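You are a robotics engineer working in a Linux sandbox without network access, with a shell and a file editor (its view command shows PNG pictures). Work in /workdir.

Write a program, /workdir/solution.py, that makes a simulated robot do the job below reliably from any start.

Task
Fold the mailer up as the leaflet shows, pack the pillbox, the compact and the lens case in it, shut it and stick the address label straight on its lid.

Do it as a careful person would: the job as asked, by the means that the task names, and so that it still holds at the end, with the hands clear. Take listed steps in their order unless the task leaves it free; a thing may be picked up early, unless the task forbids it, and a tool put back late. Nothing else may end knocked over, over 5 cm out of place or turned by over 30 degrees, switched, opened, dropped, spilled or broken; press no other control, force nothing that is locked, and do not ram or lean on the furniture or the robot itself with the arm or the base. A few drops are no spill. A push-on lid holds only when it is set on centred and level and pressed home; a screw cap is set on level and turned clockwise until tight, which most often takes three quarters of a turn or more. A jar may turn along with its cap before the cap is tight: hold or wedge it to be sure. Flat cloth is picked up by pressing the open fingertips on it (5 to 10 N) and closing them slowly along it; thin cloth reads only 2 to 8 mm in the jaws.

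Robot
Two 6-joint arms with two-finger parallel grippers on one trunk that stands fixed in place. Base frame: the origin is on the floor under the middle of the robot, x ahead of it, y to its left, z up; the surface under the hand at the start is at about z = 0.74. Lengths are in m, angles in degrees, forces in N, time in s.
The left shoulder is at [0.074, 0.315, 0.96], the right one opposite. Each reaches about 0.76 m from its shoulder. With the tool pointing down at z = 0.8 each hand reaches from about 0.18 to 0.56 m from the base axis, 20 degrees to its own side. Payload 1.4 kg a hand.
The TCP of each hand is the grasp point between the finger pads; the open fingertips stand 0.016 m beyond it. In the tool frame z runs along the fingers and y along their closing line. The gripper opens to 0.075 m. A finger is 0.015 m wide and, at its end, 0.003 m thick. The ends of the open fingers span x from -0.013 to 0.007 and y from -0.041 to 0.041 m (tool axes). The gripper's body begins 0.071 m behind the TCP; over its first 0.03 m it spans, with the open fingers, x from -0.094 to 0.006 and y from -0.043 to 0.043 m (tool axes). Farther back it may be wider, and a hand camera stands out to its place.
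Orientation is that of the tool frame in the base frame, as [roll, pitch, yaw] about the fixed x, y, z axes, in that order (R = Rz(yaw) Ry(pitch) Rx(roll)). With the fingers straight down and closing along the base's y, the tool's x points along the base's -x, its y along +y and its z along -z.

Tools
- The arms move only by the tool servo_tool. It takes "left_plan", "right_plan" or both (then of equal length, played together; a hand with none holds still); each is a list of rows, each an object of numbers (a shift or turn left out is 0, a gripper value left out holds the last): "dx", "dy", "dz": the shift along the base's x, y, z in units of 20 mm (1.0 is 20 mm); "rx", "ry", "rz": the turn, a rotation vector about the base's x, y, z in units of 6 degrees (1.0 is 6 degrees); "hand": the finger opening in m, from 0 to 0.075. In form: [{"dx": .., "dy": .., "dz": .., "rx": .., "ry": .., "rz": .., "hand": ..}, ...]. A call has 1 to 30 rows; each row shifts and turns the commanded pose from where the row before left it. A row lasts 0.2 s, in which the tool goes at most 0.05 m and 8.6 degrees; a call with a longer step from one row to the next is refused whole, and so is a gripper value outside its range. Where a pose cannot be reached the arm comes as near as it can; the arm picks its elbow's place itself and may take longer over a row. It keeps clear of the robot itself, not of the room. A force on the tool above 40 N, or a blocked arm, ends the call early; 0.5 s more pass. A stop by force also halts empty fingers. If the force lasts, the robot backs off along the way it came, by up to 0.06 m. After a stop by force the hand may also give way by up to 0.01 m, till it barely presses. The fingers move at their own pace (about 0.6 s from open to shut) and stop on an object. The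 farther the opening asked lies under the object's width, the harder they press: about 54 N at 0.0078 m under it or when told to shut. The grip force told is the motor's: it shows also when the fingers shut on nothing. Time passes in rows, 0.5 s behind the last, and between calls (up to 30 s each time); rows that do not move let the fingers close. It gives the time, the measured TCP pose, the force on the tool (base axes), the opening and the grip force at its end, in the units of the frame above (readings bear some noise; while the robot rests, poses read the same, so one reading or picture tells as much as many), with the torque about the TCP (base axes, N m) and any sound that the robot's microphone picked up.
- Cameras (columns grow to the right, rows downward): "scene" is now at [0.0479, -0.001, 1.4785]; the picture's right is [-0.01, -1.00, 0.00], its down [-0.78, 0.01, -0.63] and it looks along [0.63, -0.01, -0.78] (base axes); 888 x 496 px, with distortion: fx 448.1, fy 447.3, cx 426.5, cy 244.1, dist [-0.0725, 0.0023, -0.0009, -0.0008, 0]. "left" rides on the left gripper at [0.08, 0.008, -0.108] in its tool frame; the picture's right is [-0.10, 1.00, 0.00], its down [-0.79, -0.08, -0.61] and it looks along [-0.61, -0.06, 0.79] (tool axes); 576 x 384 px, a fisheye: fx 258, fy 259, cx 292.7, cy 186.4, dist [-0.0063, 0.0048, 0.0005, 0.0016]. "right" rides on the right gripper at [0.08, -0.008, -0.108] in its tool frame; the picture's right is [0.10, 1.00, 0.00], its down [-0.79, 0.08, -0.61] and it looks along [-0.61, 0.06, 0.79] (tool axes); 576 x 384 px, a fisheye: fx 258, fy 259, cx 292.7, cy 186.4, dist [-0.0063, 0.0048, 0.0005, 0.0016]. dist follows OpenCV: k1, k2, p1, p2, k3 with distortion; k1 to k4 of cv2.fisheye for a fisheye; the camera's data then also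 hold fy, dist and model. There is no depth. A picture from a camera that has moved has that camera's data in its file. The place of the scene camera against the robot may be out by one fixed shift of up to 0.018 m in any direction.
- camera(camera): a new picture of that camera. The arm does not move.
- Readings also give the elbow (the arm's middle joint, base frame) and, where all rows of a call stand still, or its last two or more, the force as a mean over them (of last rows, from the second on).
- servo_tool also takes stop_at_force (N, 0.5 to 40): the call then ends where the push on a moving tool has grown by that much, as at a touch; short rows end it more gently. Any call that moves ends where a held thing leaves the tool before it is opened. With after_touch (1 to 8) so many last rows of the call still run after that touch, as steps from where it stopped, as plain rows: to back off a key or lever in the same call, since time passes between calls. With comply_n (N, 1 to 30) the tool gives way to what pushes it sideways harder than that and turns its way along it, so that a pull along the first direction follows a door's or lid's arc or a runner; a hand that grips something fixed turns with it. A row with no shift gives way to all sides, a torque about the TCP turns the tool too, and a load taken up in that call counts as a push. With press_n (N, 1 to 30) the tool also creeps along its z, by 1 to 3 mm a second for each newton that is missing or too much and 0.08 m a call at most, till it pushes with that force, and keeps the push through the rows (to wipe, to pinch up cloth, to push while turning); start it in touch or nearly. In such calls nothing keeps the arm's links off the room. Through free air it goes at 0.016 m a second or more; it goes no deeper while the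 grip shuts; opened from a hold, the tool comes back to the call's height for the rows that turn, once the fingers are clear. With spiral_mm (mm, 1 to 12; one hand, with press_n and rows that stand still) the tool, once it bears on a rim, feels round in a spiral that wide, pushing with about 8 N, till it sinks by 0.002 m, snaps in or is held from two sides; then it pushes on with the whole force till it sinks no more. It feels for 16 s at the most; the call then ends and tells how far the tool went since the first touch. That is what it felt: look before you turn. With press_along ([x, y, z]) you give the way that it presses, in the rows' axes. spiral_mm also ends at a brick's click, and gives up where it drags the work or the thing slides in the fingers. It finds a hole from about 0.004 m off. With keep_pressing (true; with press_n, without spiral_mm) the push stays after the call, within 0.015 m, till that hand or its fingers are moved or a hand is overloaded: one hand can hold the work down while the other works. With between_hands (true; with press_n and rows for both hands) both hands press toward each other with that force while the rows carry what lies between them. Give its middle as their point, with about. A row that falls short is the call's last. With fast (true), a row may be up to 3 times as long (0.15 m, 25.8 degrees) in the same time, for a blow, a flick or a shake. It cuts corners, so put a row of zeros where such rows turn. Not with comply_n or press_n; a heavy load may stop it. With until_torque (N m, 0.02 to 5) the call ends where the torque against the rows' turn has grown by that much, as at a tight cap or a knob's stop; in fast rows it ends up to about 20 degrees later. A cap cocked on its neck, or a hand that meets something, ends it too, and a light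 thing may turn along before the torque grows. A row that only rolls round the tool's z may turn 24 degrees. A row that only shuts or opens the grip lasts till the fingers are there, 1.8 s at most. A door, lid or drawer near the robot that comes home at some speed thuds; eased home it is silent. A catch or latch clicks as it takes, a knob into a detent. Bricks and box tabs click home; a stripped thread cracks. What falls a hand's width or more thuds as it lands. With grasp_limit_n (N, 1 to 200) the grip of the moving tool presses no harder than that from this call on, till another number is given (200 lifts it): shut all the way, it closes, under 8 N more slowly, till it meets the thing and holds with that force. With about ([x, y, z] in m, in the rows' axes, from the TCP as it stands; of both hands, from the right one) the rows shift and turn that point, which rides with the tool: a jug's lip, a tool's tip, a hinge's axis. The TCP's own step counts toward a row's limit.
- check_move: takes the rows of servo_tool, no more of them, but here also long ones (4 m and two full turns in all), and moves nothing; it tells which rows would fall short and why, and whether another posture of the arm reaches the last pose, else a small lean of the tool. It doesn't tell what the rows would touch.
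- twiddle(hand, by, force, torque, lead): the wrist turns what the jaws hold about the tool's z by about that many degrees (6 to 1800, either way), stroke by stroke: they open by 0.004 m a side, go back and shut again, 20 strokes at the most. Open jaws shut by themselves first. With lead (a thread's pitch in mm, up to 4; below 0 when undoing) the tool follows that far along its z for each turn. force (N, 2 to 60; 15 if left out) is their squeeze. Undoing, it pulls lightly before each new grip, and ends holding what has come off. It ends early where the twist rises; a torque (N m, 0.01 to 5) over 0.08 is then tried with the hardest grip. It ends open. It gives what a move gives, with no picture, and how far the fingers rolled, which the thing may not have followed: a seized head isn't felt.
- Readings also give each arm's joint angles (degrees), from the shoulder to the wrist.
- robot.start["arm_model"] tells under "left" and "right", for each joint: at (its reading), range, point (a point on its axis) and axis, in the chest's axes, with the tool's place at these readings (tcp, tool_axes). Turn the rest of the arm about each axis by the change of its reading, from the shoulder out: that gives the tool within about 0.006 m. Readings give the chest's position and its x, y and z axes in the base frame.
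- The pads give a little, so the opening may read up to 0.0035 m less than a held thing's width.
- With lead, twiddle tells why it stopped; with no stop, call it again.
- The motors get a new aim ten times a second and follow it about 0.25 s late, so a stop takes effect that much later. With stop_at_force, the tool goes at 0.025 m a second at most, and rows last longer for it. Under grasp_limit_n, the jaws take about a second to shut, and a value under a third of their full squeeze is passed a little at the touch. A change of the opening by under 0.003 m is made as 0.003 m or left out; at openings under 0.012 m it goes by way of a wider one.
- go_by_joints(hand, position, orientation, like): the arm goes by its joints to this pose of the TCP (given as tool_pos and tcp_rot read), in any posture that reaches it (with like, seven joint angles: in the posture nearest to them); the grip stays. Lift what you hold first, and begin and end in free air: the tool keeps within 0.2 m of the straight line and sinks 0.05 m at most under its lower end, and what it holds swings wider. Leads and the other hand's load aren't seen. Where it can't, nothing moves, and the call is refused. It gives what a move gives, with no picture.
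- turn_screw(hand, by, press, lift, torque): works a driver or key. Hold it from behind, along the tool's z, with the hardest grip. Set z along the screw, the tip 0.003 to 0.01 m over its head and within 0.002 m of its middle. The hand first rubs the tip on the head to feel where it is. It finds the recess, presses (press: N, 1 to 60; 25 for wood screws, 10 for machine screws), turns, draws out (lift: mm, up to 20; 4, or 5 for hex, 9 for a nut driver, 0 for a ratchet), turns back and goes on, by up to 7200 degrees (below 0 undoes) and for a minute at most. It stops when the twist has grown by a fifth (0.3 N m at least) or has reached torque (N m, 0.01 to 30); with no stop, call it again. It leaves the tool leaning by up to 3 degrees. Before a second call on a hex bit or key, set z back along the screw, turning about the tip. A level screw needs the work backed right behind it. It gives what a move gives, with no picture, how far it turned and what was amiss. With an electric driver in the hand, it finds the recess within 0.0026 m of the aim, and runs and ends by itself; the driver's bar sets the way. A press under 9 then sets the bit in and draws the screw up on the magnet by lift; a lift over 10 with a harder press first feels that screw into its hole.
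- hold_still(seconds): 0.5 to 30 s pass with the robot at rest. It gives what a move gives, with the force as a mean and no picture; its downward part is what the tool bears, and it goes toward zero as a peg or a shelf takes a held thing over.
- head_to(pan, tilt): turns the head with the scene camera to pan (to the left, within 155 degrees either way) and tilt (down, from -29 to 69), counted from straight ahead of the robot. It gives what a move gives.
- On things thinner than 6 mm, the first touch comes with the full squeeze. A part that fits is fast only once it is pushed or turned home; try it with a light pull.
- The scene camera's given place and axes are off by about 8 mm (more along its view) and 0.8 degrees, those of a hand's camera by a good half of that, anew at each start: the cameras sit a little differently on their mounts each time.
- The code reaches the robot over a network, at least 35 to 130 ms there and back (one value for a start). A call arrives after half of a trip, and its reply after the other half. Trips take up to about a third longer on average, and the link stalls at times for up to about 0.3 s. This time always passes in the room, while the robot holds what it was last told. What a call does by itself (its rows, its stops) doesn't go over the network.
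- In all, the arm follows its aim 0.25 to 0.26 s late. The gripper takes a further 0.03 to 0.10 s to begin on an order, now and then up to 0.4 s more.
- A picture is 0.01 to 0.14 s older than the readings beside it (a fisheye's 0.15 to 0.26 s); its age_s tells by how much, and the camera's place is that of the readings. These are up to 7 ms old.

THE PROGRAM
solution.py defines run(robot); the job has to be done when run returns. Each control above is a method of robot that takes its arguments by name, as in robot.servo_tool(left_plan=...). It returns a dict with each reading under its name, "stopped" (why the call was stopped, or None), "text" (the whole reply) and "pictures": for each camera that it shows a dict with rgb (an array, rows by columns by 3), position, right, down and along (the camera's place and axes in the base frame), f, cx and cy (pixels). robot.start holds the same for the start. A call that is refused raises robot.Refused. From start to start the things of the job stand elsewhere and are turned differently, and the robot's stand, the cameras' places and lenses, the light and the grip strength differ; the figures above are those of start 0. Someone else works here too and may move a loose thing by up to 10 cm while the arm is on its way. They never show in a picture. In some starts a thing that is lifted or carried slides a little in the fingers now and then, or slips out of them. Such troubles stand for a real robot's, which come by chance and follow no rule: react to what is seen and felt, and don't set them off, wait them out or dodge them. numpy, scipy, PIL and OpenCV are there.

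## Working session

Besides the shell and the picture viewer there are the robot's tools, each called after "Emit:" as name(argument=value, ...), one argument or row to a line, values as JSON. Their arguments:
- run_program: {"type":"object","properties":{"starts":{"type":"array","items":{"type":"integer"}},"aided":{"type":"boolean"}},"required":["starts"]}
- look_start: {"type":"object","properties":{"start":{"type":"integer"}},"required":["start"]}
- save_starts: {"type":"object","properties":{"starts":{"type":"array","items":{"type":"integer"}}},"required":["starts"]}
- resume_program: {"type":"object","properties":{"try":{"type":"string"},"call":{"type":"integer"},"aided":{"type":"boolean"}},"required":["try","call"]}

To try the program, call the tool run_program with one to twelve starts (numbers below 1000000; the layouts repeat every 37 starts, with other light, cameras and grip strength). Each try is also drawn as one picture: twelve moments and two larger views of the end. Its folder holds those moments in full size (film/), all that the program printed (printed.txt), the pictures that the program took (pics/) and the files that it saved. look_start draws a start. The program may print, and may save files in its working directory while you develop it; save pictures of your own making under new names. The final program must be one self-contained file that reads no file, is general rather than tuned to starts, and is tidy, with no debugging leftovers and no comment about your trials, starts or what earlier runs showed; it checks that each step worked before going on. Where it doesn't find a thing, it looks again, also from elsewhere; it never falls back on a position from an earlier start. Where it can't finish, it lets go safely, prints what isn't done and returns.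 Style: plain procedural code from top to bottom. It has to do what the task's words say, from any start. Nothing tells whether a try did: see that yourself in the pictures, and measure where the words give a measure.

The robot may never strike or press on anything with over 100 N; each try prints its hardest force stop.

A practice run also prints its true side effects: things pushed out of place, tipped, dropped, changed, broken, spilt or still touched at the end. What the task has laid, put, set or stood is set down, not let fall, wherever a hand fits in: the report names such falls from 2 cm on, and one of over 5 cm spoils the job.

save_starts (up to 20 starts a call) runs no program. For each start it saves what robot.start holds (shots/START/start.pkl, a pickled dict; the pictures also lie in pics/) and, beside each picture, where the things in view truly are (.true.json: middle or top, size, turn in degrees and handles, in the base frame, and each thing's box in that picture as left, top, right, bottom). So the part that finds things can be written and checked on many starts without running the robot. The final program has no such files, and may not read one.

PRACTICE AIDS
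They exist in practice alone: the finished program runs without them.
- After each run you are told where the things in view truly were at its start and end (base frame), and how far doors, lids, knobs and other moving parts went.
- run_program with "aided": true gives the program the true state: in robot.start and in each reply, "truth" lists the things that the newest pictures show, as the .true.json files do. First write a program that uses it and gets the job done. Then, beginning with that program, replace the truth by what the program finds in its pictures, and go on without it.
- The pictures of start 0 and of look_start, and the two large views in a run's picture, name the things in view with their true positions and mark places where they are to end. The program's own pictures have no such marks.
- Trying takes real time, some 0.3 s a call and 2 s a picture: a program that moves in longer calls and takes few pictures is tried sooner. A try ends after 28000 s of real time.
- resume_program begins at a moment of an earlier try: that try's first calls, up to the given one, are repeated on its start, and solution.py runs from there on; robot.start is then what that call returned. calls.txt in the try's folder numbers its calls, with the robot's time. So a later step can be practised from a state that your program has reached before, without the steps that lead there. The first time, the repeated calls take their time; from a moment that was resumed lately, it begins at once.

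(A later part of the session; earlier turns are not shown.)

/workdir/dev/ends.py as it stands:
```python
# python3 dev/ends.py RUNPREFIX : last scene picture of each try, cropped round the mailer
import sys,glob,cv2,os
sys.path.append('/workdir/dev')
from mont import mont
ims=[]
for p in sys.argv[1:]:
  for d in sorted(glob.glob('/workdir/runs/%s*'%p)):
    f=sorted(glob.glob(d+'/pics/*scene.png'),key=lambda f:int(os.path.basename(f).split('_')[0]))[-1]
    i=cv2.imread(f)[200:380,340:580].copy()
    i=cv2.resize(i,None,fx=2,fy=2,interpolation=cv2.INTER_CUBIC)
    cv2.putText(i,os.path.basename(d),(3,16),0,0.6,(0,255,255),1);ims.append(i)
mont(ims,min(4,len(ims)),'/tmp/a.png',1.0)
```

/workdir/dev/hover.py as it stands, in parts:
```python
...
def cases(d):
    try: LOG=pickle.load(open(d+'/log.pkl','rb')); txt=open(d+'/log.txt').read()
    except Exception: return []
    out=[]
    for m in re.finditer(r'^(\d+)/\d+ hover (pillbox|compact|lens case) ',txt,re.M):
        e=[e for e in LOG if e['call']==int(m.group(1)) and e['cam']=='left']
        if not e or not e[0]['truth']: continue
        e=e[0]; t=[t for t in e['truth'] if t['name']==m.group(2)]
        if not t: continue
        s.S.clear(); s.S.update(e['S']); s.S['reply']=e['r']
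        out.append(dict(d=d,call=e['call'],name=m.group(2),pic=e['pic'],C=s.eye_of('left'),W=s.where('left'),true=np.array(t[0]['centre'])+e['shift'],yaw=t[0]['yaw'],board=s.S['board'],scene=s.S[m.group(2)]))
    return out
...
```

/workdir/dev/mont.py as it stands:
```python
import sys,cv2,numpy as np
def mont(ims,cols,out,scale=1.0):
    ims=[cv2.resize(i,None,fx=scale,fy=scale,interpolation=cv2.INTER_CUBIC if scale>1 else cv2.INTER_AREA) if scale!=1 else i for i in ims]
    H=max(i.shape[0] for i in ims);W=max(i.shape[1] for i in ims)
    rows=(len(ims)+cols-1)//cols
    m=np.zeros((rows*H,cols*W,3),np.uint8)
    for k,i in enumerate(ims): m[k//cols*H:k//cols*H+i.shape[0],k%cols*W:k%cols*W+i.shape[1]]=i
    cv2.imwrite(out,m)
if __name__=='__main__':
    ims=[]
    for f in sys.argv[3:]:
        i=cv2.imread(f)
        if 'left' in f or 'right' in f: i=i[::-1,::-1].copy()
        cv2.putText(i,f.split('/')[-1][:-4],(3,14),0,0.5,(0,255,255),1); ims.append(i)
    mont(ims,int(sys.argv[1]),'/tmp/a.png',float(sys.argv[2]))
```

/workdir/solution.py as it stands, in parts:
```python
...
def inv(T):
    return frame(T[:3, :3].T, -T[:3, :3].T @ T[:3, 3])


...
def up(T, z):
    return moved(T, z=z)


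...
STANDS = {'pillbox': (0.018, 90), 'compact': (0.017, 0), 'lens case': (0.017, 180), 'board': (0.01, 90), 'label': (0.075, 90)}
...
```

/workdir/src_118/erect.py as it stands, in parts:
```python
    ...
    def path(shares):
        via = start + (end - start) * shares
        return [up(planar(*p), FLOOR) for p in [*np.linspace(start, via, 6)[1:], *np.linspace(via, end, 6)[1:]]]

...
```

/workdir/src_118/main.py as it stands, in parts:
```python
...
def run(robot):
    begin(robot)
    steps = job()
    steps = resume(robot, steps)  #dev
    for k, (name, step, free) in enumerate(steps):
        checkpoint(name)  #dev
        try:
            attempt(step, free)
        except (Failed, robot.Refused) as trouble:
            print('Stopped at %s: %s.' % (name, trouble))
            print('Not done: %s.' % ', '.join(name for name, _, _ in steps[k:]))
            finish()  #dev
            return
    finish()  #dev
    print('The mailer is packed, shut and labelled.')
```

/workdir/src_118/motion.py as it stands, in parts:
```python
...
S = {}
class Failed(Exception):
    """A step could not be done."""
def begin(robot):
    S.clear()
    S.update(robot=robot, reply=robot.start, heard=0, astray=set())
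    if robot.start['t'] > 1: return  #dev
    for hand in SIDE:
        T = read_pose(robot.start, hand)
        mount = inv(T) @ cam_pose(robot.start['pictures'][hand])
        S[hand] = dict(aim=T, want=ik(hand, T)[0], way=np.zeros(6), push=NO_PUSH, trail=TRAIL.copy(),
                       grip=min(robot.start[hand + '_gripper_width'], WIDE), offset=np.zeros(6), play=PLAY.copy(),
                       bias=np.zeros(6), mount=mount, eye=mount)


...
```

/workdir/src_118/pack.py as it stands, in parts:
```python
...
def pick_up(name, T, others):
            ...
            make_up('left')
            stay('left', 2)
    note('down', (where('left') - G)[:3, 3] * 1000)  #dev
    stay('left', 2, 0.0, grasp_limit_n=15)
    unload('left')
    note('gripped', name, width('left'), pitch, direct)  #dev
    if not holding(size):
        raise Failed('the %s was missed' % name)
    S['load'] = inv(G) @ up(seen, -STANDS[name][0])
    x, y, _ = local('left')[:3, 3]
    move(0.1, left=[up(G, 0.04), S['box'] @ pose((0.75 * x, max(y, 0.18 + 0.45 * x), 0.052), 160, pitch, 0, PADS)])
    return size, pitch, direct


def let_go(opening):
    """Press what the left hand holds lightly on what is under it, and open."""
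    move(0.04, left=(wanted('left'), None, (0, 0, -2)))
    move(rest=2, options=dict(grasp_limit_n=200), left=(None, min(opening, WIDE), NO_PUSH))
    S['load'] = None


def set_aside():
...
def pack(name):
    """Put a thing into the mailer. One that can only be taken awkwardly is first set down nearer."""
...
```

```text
truly, parts that move: mailer right front ear turns from 90 (shut) to 0 (open) degrees: -0 at the start, -74.7 to 166.5 on the way, 89.5 at the end; mailer right outer wall turns from 90 (shut) to 0 (open) degrees: -0 at the start, -1.1 to 90.4 on the way, 89.6 at the end; mailer front wall turns from 90 (shut) to 0 (open) degrees: 0 at the start, -39.5 to 160 on the way, 89.4 at the end; mailer right wall top turns from 90 (shut) to 0 (open) degrees: 0 at the start, -0.4 to 89.2 on the way, 86.6 at the end; mailer right inner wall turns from 90 (shut) to 0 (open) degrees: 0 at the start, 0 to 129.1 on the way, 92.8 at the end; mailer right back ear turns from 90 (shut) to 0 (open) degrees: 0 at the start, -0.1 to 161.7 on the way, 89.5 at the end; mailer back wall turns from 90 (shut) to 0 (open) degrees: -0 at the start, -0.3 to 112.4 on the way, 90.9 at the end; mailer left front ear turns from 90 (shut) to 0 (open) degrees: -0 at the start, -74.7 to 166.8 on the way, 89.6 at the end
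The mailer is packed, shut and labelled.

start 1205: the program ran to its end; ended at 1260 s after 684 calls; force stops 0; side effects: none; picture: runs/123_start1205/film.png
truly, at the start (base frame, m): mailer middle [0.372, 0.006, 0.741], turned -105.0 degrees; pillbox middle [0.612, 0.245, 0.759], turned -123.0 degrees; mailer inside top [0.375, 0.005, 0.743], turned -105.0 degrees; compact middle [0.544, 0.289, 0.758], turned -123.0 degrees; lens case middle [0.477, 0.332, 0.758], turned -123.0 degrees; address label middle [0.342, -0.439, 0.815], turned -83.0 degrees; mailer right outer wall middle [0.34, -0.109, 0.741], turned to -0.0 degrees (shut 90.0, open 0.0); mailer right wall top middle [0.331, -0.143, 0.741], turned to 0.0 degrees (shut 90.0, open 0.0); mailer right front ear middle [0.259, -0.077, 0.741], turned to -0.0 degrees (shut 90.0, open 0.0); mailer right inner wall middle [0.322, -0.176, 0.741], turned to 0.0 degrees (shut 90.0, open 0.0); mailer right back ear middle [0.426, -0.122, 0.741], turned to 0.0 degrees (shut 90.0, open 0.0); mailer front wall middle [0.287, 0.029, 0.741], turned to 0.0 degrees (shut 90.0, open 0.0); mailer back wall middle [0.457, -0.017, 0.741], turned to -0.0 degrees (shut 90.0, open 0.0); mailer right lid wing middle [0.514, -0.136, 0.741], turned to 0.0 degrees (shut 90.0, open 0.0); mailer lid middle [0.54, -0.039, 0.741], turned to -0.0 degrees (shut 90.0, open 0.0); mailer left front ear middle [0.317, 0.135, 0.741], turned to -0.0 degrees (shut 90.0, open 0.0)
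truly, at the end (base frame, m): mailer middle [0.424, -0.074, 0.741], turned -87.0 degrees; lens case middle [0.412, -0.109, 0.751], turned 96.0 degrees; address label middle [0.426, -0.088, 0.805], turned -87.0 degrees; label feeder middle [0.38, -0.434, 0.777], turned -83.0 degrees; mailer right wall top middle [0.428, -0.159, 0.805], turned to 87.0 degrees (shut 90.0, open 0.0); mailer right outer wall middle [0.428, -0.162, 0.773], turned to 89.6 degrees (shut 90.0, open 0.0); mailer right lid wing middle [0.428, -0.149, 0.78], turned to 93.5 degrees (shut 90.0, open 0.0); mailer right inner wall middle [0.428, -0.155, 0.774], turned to 92.3 degrees (shut 90.0, open 0.0); mailer lid middle [0.425, -0.074, 0.804], turned to 90.0 degrees (shut 90.0, open 0.0); mailer tuck flap middle [0.37, -0.076, 0.775], turned to 89.6 degrees (shut 90.0, open 0.0); mailer front wall middle [0.367, -0.077, 0.773], turned to 89.4 degrees (shut 90.0, open 0.0); lost property board middle [0.54, 0.291, 0.745], turned -123.0 degrees; mailer back wall middle [0.48, -0.071, 0.773], turned to 91.0 degrees (shut 90.0, open 0.0)
truly, parts that move: mailer right outer wall turns from 90 (shut) to 0 (open) degrees: -0 at the start, -1 to 90.4 on the way, 89.6 at the end; mailer right wall top turns from 90 (shut) to 0 (open) degrees: 0 at the start, -0.1 to 89.5 on the way, 87 at the end; mailer right front ear turns from 90 (shut) to 0 (open) degrees: -0 at the start, -73.1 to 164.9 on the way, 89.5 at the end; mailer right inner wall turns from 90 (shut) to 0 (open) degrees: 0 at the start, -0.1 to 132.1 on the way, 92.3 at the end; mailer right back ear turns from 90 (shut) to 0 (open) degrees: 0 at the start, -0.1 to 161.9 on the way, 89.5 at the end; mailer front wall turns from 90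 (shut) to 0 (open) degrees: 0 at the start, -40.1 to 159.6 on the way, 89.4 at the end; mailer back wall turns from 90 (shut) to 0 (open) degrees: -0 at the start, -0.2 to 135.5 on the way, 91 at the end; mailer right lid wing turns from 90 (shut) to 0 (open) degrees: 0 at the start, -0.9 to 168.9 on the way, 93.5 at the end
The mailer is packed, shut and labelled.

start 1206: the program ran to its end; ended at 1218 s after 665 calls; force stops 0; side effects: none; picture: runs/123_start1206/film.png
truly, at the start (base frame, m): mailer middle [0.366, 0.001, 0.741], turned -86.0 degrees; pillbox middle [0.484, 0.271, 0.759], turned 175.0 degrees; mailer inside top [0.37, 0.001, 0.743], turned -86.0 degrees; compact middle [0.492, 0.351, 0.758], turned 175.0 degrees; lens case middle [0.499, 0.431, 0.758], turned 175.0 degrees; address label middle [0.343, -0.358, 0.815], turned -100.0 degrees; mailer front wall middle [0.279, -0.006, 0.741], turned to 0.0 degrees (shut 90.0, open 0.0); mailer right front ear middle [0.288, -0.115, 0.741], turned to -0.0 degrees (shut 90.0, open 0.0); mailer right outer wall middle [0.375, -0.119, 0.741], turned to -0.0 degrees (shut 90.0, open 0.0); mailer left front ear middle [0.272, 0.104, 0.741], turned to -0.0 degrees (shut 90.0, open 0.0); mailer right wall top middle [0.377, -0.154, 0.741], turned to 0.0 degrees (shut 90.0, open 0.0); mailer left outer wall middle [0.358, 0.12, 0.741], turned to -0.0 degrees (shut 90.0, open 0.0); mailer back wall middle [0.454, 0.007, 0.741], turned to -0.0 degrees (shut 90.0, open 0.0); mailer right inner wall middle [0.38, -0.188, 0.741], turned to 0.0 degrees (shut 90.0, open 0.0); mailer right back ear middle [0.461, -0.103, 0.741], turned to 0.0 degrees (shut 90.0, open 0.0);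 mailer left wall top middle [0.355, 0.155, 0.741], turned to 0.0 degrees (shut 90.0, open 0.0)
truly, at the end (base frame, m): lens case middle [0.407, -0.054, 0.751], turned 92.0 degrees; address label middle [0.422, -0.038, 0.804], turned -90.0 degrees; label feeder middle [0.38, -0.365, 0.777], turned -100.0 degrees; lost property board middle [0.492, 0.356, 0.745], turned 175.0 degrees; mailer right wall top middle [0.423, -0.106, 0.805], turned to 85.3 degrees (shut 90.0, open 0.0); mailer right outer wall middle [0.423, -0.11, 0.773], turned to 89.6 degrees (shut 90.0, open 0.0); mailer right inner wall middle [0.423, -0.103, 0.774], turned to 94.0 degrees (shut 90.0, open 0.0); mailer left wall top middle [0.42, 0.064, 0.805], turned to 86.8 degrees (shut 90.0, open 0.0)
truly, parts that move: mailer front wall turns from 90 (shut) to 0 (open) degrees: 0 at the start, -39.4 to 160.7 on the way, 89.4 at the end; mailer right front ear turns from 90 (shut) to 0 (open) degrees: -0 at the start, -76.8 to 165.7 on the way, 89.5 at the end; mailer right outer wall turns from 90 (shut) to 0 (open) degrees: -0 at the start, -2 to 90.4 on the way, 89.6 at the end; mailer left front ear turns from 90 (shut) to 0 (open) degrees: -0 at the start, -76.8 to 169 on the way, 89.5 at the end; mailer right wall top turns from 90 (shut) to 0 (open) degrees: 0 at the start, -0.3 to 87.6 on the way, 85.3 at the end; mailer left outer wall turns from 90 (shut) to 0 (open) degrees: -0 at the start, -1.9 to 90.5 on the way, 89.6 at the end; mailer back wall turns from 90 (shut) to 0 (open) degrees: -0 at the start, -0.1 to 91.1 on the way, 90.9 at the end; mailer right inner wall turns from 90 (shut) to 0 (open) degrees: 0 at the start, 0 to 135.9 on the way, 94 at the end
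The mailer is packed, shut and labelled.
```

```bash
cd /workdir; python3 dev/ends.py 123; python3 -c "
import cv2; i=cv2.imread('/tmp/a.png'); cv2.imwrite('/tmp/b.png',cv2.resize(i,None,fx=0.7,fy=0.7,interpolation=cv2.INTER_AREA))"; python3 dev/inside.py 118 123; cat dev/inside.py; for d in runs/118_* runs/123_*; do echo $d $(grep go_by_joints $d/calls.txt | awk '{print $1}' | tr '\n' ' '); done
```

```text
import sys,glob,cv2,os
sys.path.append('/workdir/dev')
from mont import mont
ims=[]
for p in sys.argv[1:]:
  for d in sorted(glob.glob('/workdir/runs/%s*'%p)):
    fs=sorted(glob.glob(d+'/pics/*.png'),key=lambda f:int(os.path.basename(f).split('_')[0]))
    k=max(i for i,f in enumerate(fs) if f.endswith('left.png'))
    r=[i for i,f in enumerate(fs) if f.endswith('right.png') and i>k]
    f=fs[r[0]-5] if r else fs[-1]
    i=cv2.imread(f)[190:370,300:580].copy()
    i=cv2.resize(i,None,fx=1.7,fy=1.7,interpolation=cv2.INTER_CUBIC)
    cv2.putText(i,os.path.basename(d)+' '+os.path.basename(f),(3,16),0,0.6,(0,255,255),1);ims.append(i)
mont(ims,min(4,len(ims)),'/tmp/a.png',1.0)
runs/118_start1184 487 493
runs/118_start1185
runs/118_start1186
runs/118_start1187 437
runs/118_start1188
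runs/118_start1189
runs/118_start1190 515 521
runs/118_start1191 349 485 491
runs/118_start1192
runs/118_start1193
runs/118_start1197
runs/118_start1211
runs/123_start1194
runs/123_start1195
runs/123_start1196
runs/123_start1198 351
runs/123_start1199
runs/123_start1200
runs/123_start1201
runs/123_start1202
runs/123_start1203 535 541
runs/123_start1204 533 539
runs/123_start1205 400
runs/123_start1206
```

View /tmp/b.png

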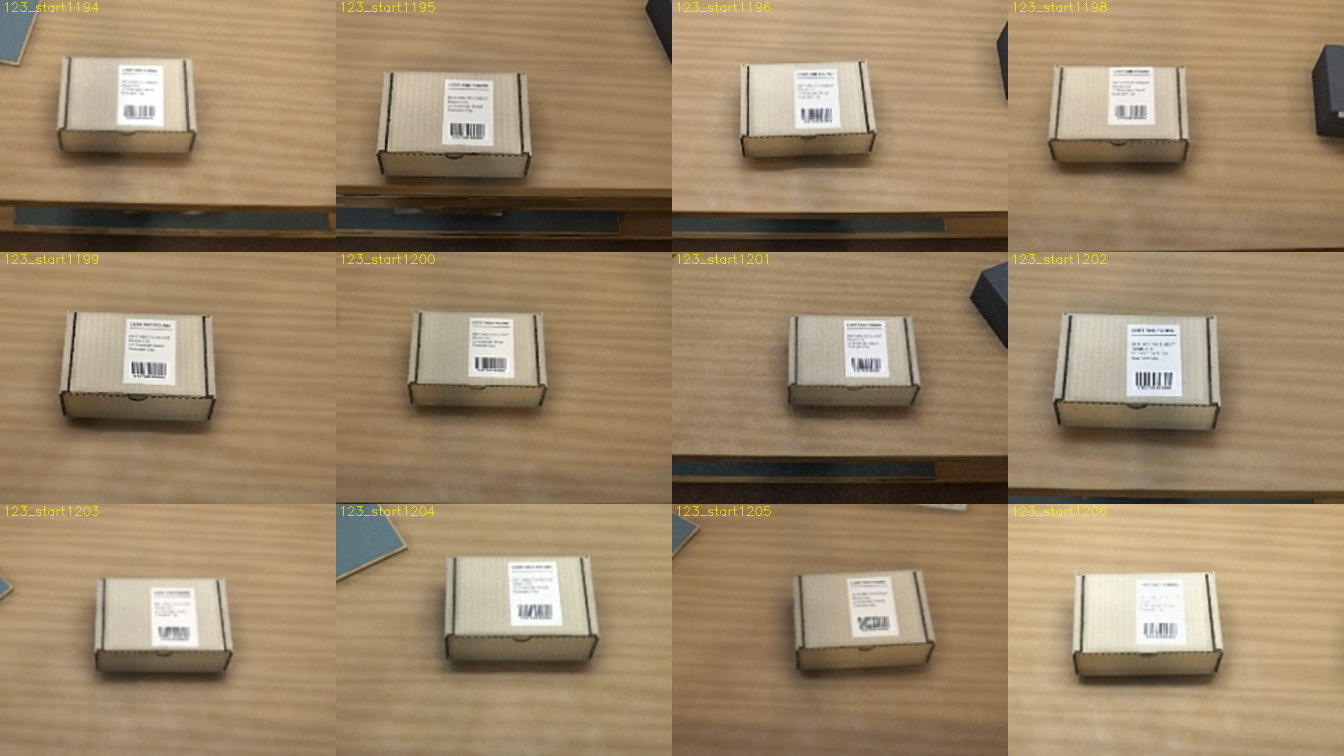

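View /tmp/a.png

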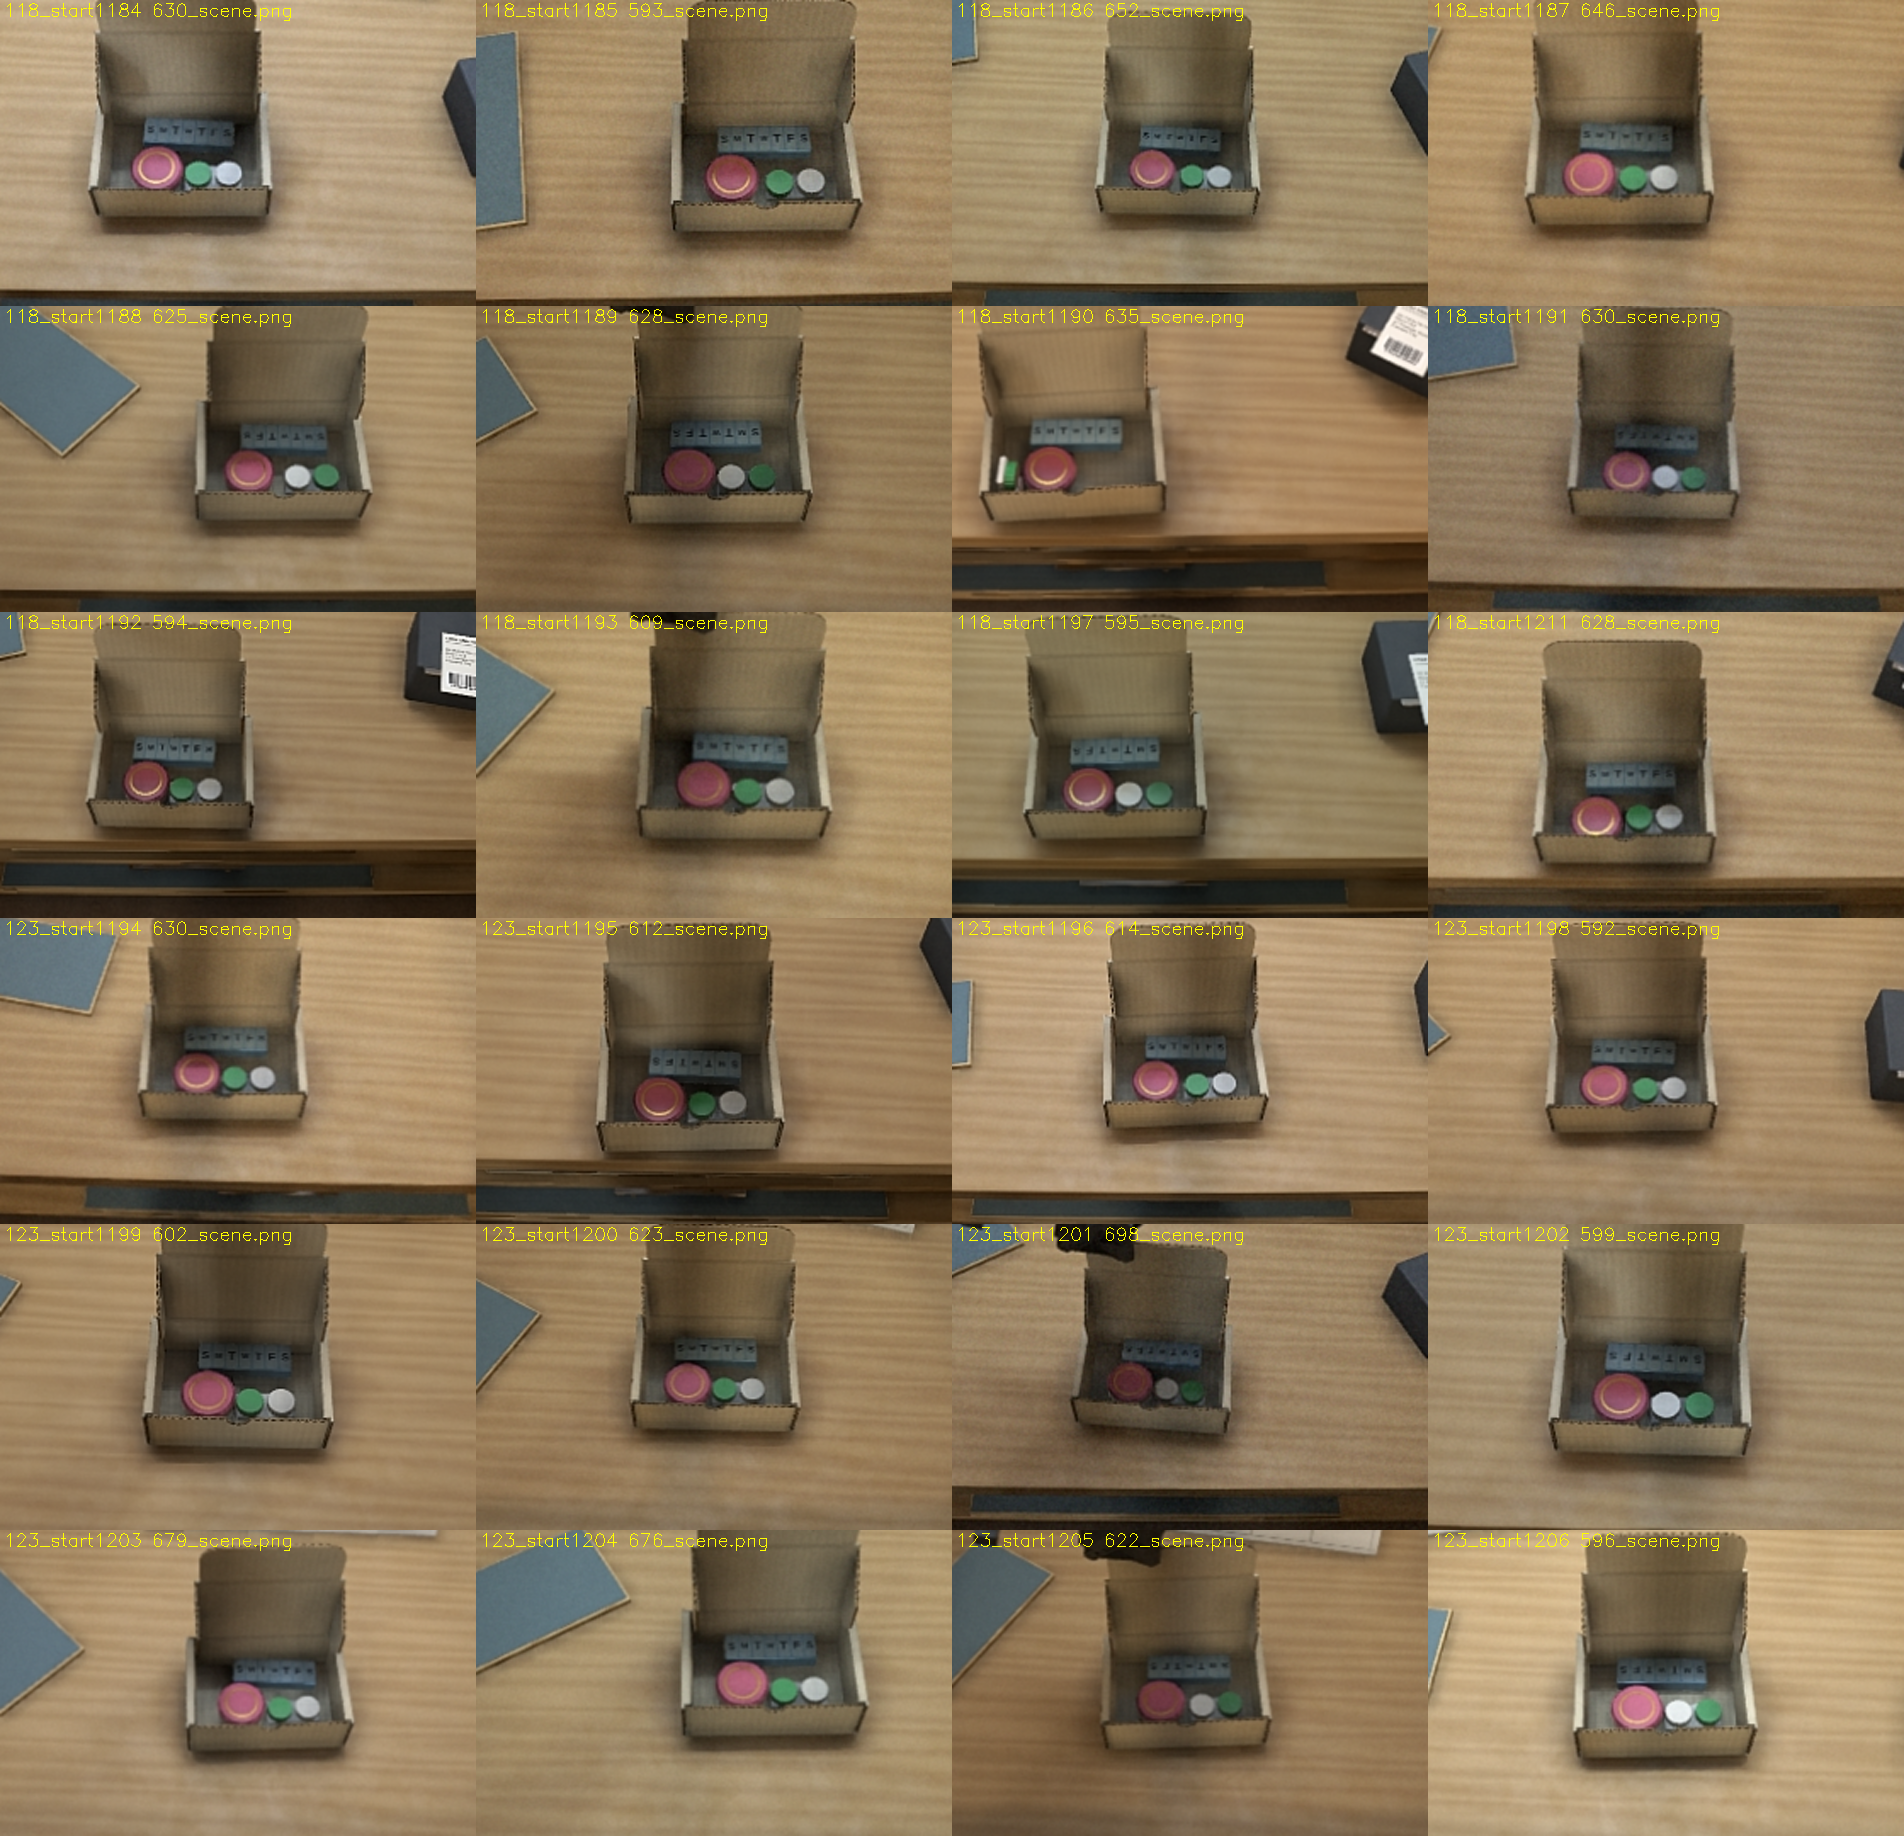

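```bash
cd /workdir; cat > dev/around.py <<'E'
# python3 dev/around.py TRY:CALL ... : pictures before and after a call
import sys,glob,cv2,os
sys.path.append('/workdir/dev')
from mont import mont
ims=[]
for a in sys.argv[1:]:
    t,c=a.split(':');c=int(c)
    L=[l.split() for l in open('/workdir/runs/%s/calls.txt'%t) if l.split() and l.split()[0].isdigit()]
    cams=[int(l[0]) for l in L if l[3]=='camera']
    fs=sorted(glob.glob('/workdir/runs/%s/pics/*.png'%t),key=lambda f:int(os.path.basename(f).split('_')[0]))
    fs=fs[len(fs)-len(cams):]
    k=sum(x<c for x in cams)
    print(t,' '.join('%s:%s%.1f'%(l[0],l[3][0],float(l[1])-float(p[1])) for p,l in zip(L[c-26:c],L[c-25:c])))
    for f,n in list(zip(fs,cams))[k-3:k+1]:
        i=cv2.imread(f)
        if 'scene' in f: i=i[130:400,130:535]
        i=cv2.resize(i,(405,270))
        cv2.putText(i,'%s call %d'%(t,n),(3,16),0,0.55,(0,255,255),1);ims.append(i)
mont(ims,4,'/tmp/a.png',1.0)
E
python3 dev/around.py 118_start1184:487 118_start1191:485 123_start1203:535 123_start1204:533
```

```text
118_start1184 463:s1.2 464:s1.8 465:s4.6 466:s2.8 467:s2.2 468:c0.0 469:c1.0 470:s1.1 471:c0.0 472:c1.0 473:c0.4 474:s4.3 475:c0.0 476:s1.6 477:s1.0 478:s1.0 479:s0.9 480:s1.0 481:s1.4 482:s4.0 483:s1.2 484:s1.4 485:s0.8 486:s1.4 487:g0.7
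118_start1191 461:c0.1 462:c1.1 463:s1.0 464:c0.1 465:c1.0 466:c0.4 467:s4.3 468:s1.0 469:c0.1 470:s1.6 471:s1.0 472:s1.1 473:s1.0 474:s1.1 475:s1.4 476:s2.6 477:s3.3 478:s1.1 479:s1.4 480:s3.6 481:s1.2 482:s1.4 483:s0.8 484:s1.4 485:g0.9
123_start1203 511:s4.8 512:s2.8 513:s2.7 514:c0.1 515:c0.8 516:s1.1 517:c0.0 518:c0.9 519:c0.2 520:s4.0 521:s1.2 522:s1.0 523:c0.0 524:s1.6 525:s0.9 526:s1.0 527:s1.0 528:s0.9 529:s1.4 530:s3.9 531:s1.2 532:s1.4 533:s0.7 534:s1.4 535:g0.7
123_start1204 509:s1.4 510:s2.0 511:s3.0 512:s3.7 513:s1.0 514:s1.0 515:s1.0 516:s0.9 517:s1.4 518:s1.0 519:s1.2 520:s1.7 521:s4.8 522:c0.1 523:c0.9 524:c0.2 525:s4.9 526:s1.0 527:s1.0 528:c0.0 529:s1.5 530:s1.4 531:s0.8 532:s1.4 533:g0.8
```

View /tmp/a.png

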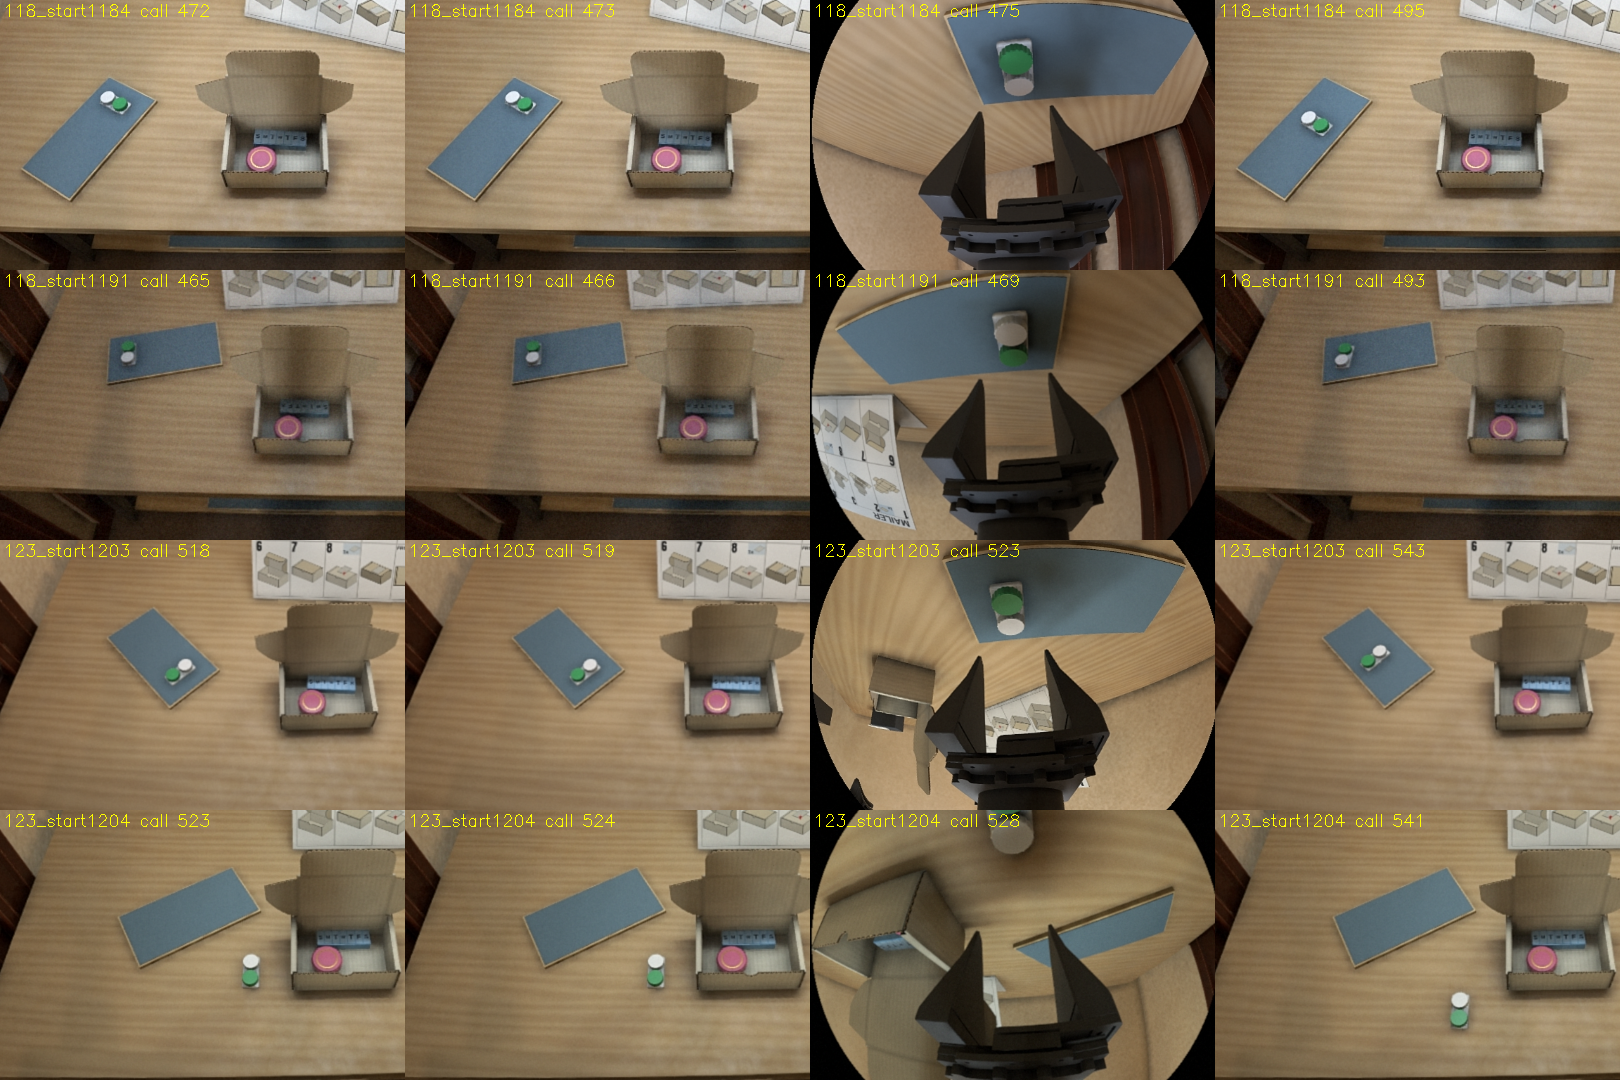

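```bash
cd /workdir; grep -H "TROUBLE.*\(slipped from the f\|was moved\|pillbox was missed\|compact was missed\|case was missed\)" runs/*/log.txt | sed 's/runs\///; s/\/log.txt//' | awk '{$1="";print}' | sort | uniq -c; grep -H -B6 "TROUBLE.*slipped from the f" runs/*/log.txt | sed 's/runs\///; s/\/log.txt//' | grep -v "down\|spot\|hover" | cut -c1-190 | tail -50; grep -h "gripped lens case" runs/*/log.txt | awk '{printf "%.3f\n",$(NF-2)}' | sort | uniq -c; ls runs/105_start1*/ | head -30
```

```text
      3  TROUBLE the compact has slipped from the fingers
      4  TROUBLE the compact was moved
      4  TROUBLE the front wall has slipped from the fingers
      1  TROUBLE the lens case has slipped from the fingers
      8  TROUBLE the lens case was missed
     13  TROUBLE the lens case was moved
      3  TROUBLE the pillbox has slipped from the fingers
     18  TROUBLE the pillbox was moved
087_start134-91/156   pic 21 scene  | front=75 box 374 2 3 tilt 3
087_start134-91/156 look 21 q 0.58/0.58 err [-1.2  0.9] -1
087_start134-91/156 grasp -119.7 30.4 at 75.5 0.0022
087_start134:91/156 TROUBLE the front wall has slipped from the fingers
--
087_start138-489/842 gripped compact 0.0549 26 True
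087_start138-491/845 SAID stopped in row 7 (left hand): the held thing left the tool; the commanded pose is now the measured one
087_start138:493/851 TROUBLE the compact has slipped from the fingers
--
087_start138-518/882 gripped compact 0.0549 26 True
087_start138-519/884 SAID stopped in row 4 (left hand): the held thing left the tool; the commanded pose is now the measured one
087_start138:522/891 TROUBLE the compact has slipped from the fingers
--
091_start129-473/860 gripped pillbox 0.0315 26 True
091_start129-474/863 SAID stopped in row 4 (left hand): the held thing left the tool; the commanded pose is now the measured one
091_start129-475/863 SAID stopped in row 1 (left hand): the held thing left the tool; the commanded pose is now the measured one
091_start129:479/873 TROUBLE the pillbox has slipped from the fingers
--
091_start136-155/295 look 29 q 0.58/0.58 err [-1.3 -0.6] 2 back=62(66)
091_start136-156/295 look 30 q 0.58/0.58 err [-0.8 -0.6] 2
091_start136-156/295 grasp -110.9 35.7 at 77.2 0.0024
091_start136-161/302   pic 31 scene  | front=73 box 422 -66 -1 tilt 4
091_start136-161/302 look 31 q 0.55/0.55 err [0.8 0.1] 2
091_start136-161/302 grasp -112.5 35.8 at 77.5 0.0024
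091_start136:161/302 TROUBLE the front wall has slipped from the fingers
--
098_start137-133/245 look 28 q 0.57 err [-2. -0.] 0
098_start137-133/245 grasp -110.6 35.1 at 73.2 0.0028
098_start137-133/245 turning place [350.  50.]
098_start137-138/250   pic 29 scene  | front=76 box 365 49 -1 tilt 1
098_start137-138/250 look 29 q 0.53 err [-1.6 -0.3] 0
098_start137-138/250 grasp -114.4 31.1 at 76.8 0.0028
098_start137:138/250 TROUBLE the front wall has slipped from the fingers
--
098_start145-566/985 look 105 q 0.43 err [-0.1 -0.3] -0 lid=-3()
098_start145-579/1003 gripped lens case 0.0294 32 True
098_start145-581/1012 SAID stopped in row 29 (left hand): the held thing left the tool; the commanded pose is now the measured one
098_start145:583/1014 TROUBLE the lens case has slipped from the fingers
--
104_start157-556/957 gripped compact 0.0551 26 True
104_start157-557/959 SAID stopped in row 4 (left hand): the held thing left the tool; the commanded pose is now the measured one
104_start157:560/964 TROUBLE the compact has slipped from the fingers
--
105_start162-148/273 look 27 q 0.74 err [ 0.  -1.1] 2 back=63(67)
105_start162-149/273 look 28 q 0.77 err [ 1.  -1.1] 1
105_start162-149/273 grasp -110.9 38.3 at 77.1 0.0024
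105_start162-154/279   pic 29 scene  | box 415 12 -1 tilt 3
105_start162-154/279 look 29 q 0.63 err [ 2.  -0.8] 2
105_start162-154/279 grasp -112.1 38.4 at 77.1 0.0024
105_start162:154/279 TROUBLE the front wall has slipped from the fingers
      2 0.000
      1 0.001
      1 0.021
      1 0.022
      3 0.024
      2 0.025
      1 0.026
      3 0.027
     67 0.029
      3 0.060
     11 0.061
      2 0.062
runs/105_start150/:
calls.txt
film
film.png
log.pkl
log.txt
pics
printed.txt
solution.py
state_1.pkl
state_179.pkl
state_200.pkl
state_238.pkl
state_276.pkl
state_325.pkl
state_373.pkl
state_431.pkl
state_493.pkl
state_51.pkl
state_524.pkl
state_55.pkl
state_559.pkl
state_616.pkl
state_659.pkl
state_701.pkl
state_76.pkl
state_767.pkl

runs/105_start160/:
calls.txt
```

```bash
cd /workdir; ls runs/119_start1190/pics | tail; python3 - <<'E'
import cv2,glob
f=sorted(glob.glob('/workdir/runs/119_start1190/pics/*left.png'))[-1]
g=sorted(glob.glob('/workdir/runs/117_start138/pics/*left.png'))
a=cv2.imread(f)[40:280,160:420]
b=cv2.imread(g[-2])[0:240,160:420]
cv2.imwrite('/tmp/a.png',cv2.resize(cv2.hconcat([a,b]),None,fx=2.5,fy=2.5,interpolation=cv2.INTER_CUBIC))
E
```

```text
561_left.json
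561_left.png
562_scene.json
562_scene.png
```

View /tmp/a.png

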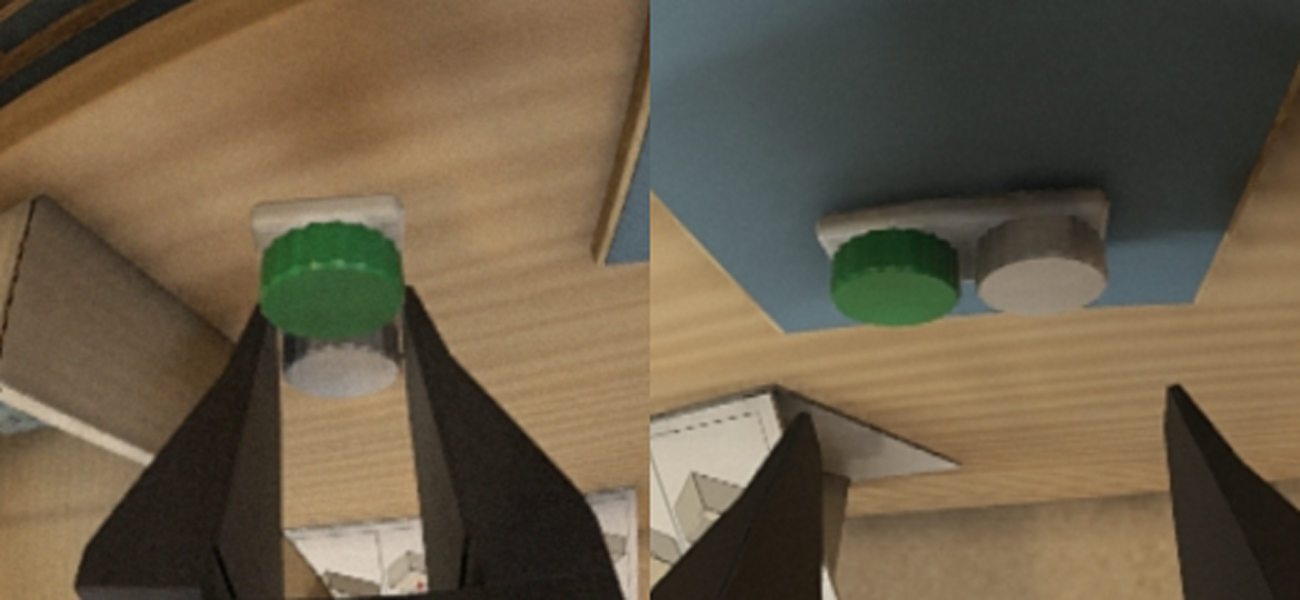

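```bash
cd /workdir; python3 - <<'E'
def sub(p,old,new):
    s=open(p).read(); assert s.count(old)==1,(p,old); open(p,'w').write(s.replace(old,new))
sub('src/motion.py',"heard=0, astray=set())","heard=0, astray=set(), fallen=set())")
sub('src/pack.py',"""            S['load'] = None
            raise Failed('the %s has slipped""","""            S['load'] = None
            S['fallen'].add(name)
            raise Failed('the %s has slipped""")
sub('src/pack.py',"""    S['load'] = inv(G) @ up(seen, -STANDS[name][0])
""","""    S['load'] = inv(G) @ up(seen, -STANDS[name][0])
    S['fallen'].discard(name)
""")
sub('src/main.py',"""    print('The mailer is packed, shut and labelled.')
""","""    print('The mailer is packed, shut and labelled.')
    for name in sorted(S['fallen']):
        print('Not done: setting the %s down. It slipped from the fingers and lies in the mailer as it fell.' % name)
""")
E
python3 dev/build.py final && python3 dev/lint.py; diff dev/final_118.py solution.py; cp solution.py dev/final_124.py; rm -rf src_124; cp -r src src_124; grep -n -i "trial\|earlier\|debug\|\btest\|\bstarts\b\|truth\|open(\|pickle\|imwrite\|print(" solution.py; head -22 solution.py
```

```text
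2083 lines
unused top ['run']
dups []
never passed make_rim step
never passed make_creases step
never passed drag force
never passed fold_front hand
never passed shut hand
never passed attempt tries
[(120, 28), (130, 1), (135, 0), (140, 0), (150, 0)]
305c305
<     S.update(robot=robot, reply=robot.start, heard=0, astray=set())
---
>     S.update(robot=robot, reply=robot.start, heard=0, astray=set(), fallen=set())
1633a1634
>     S['fallen'].discard(name)
1669a1671
>             S['fallen'].add(name)
2079a2082,2083
>     for name in sorted(S['fallen']):
>         print('Not done: setting the %s down. It slipped from the fingers and lies in the mailer as it fell.' % name)
944:    starts = [planar(x, y) for x in (0, -0.018, 0.018) for y in (0, -0.018, 0.018)]
949:            v['X'], v['count'] = max((fit_blank(v['pic'], X @ start) for start in starts), key=lambda fit: fit[1])
952:        starts = starts[:1]
2078:            print('Stopped at %s: %s.' % (name, trouble))
2079:            print('Not done: %s.' % ', '.join(name for name, _, _ in steps[k:]))
2081:    print('The mailer is packed, shut and labelled.')
2083:        print('Not done: setting the %s down. It slipped from the fingers and lies in the mailer as it fell.' % name)
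"""Fold a mailer up, pack three things in it, shut it and stick its address label on.

The arms and cameras are first calibrated on the flat blank. From then on the scene camera follows the mailer with a
model of its panels; each step looks at what it has done, and is tried again if that falls short.
"""
import contextlib
import itertools
import math
import re
from functools import partial
import numpy as np
import cv2
from scipy.optimize import least_squares
from scipy.spatial import cKDTree
from scipy.spatial.transform import Rotation as Rot

TABLE = 0.74
SIDE = {'left': 1.0, 'right': -1.0}
Q_LOW = np.radians([-148, -88, 2, -88, -88, -118])
Q_HIGH = np.radians([148, 118, 175, 88, 88, 118])
```

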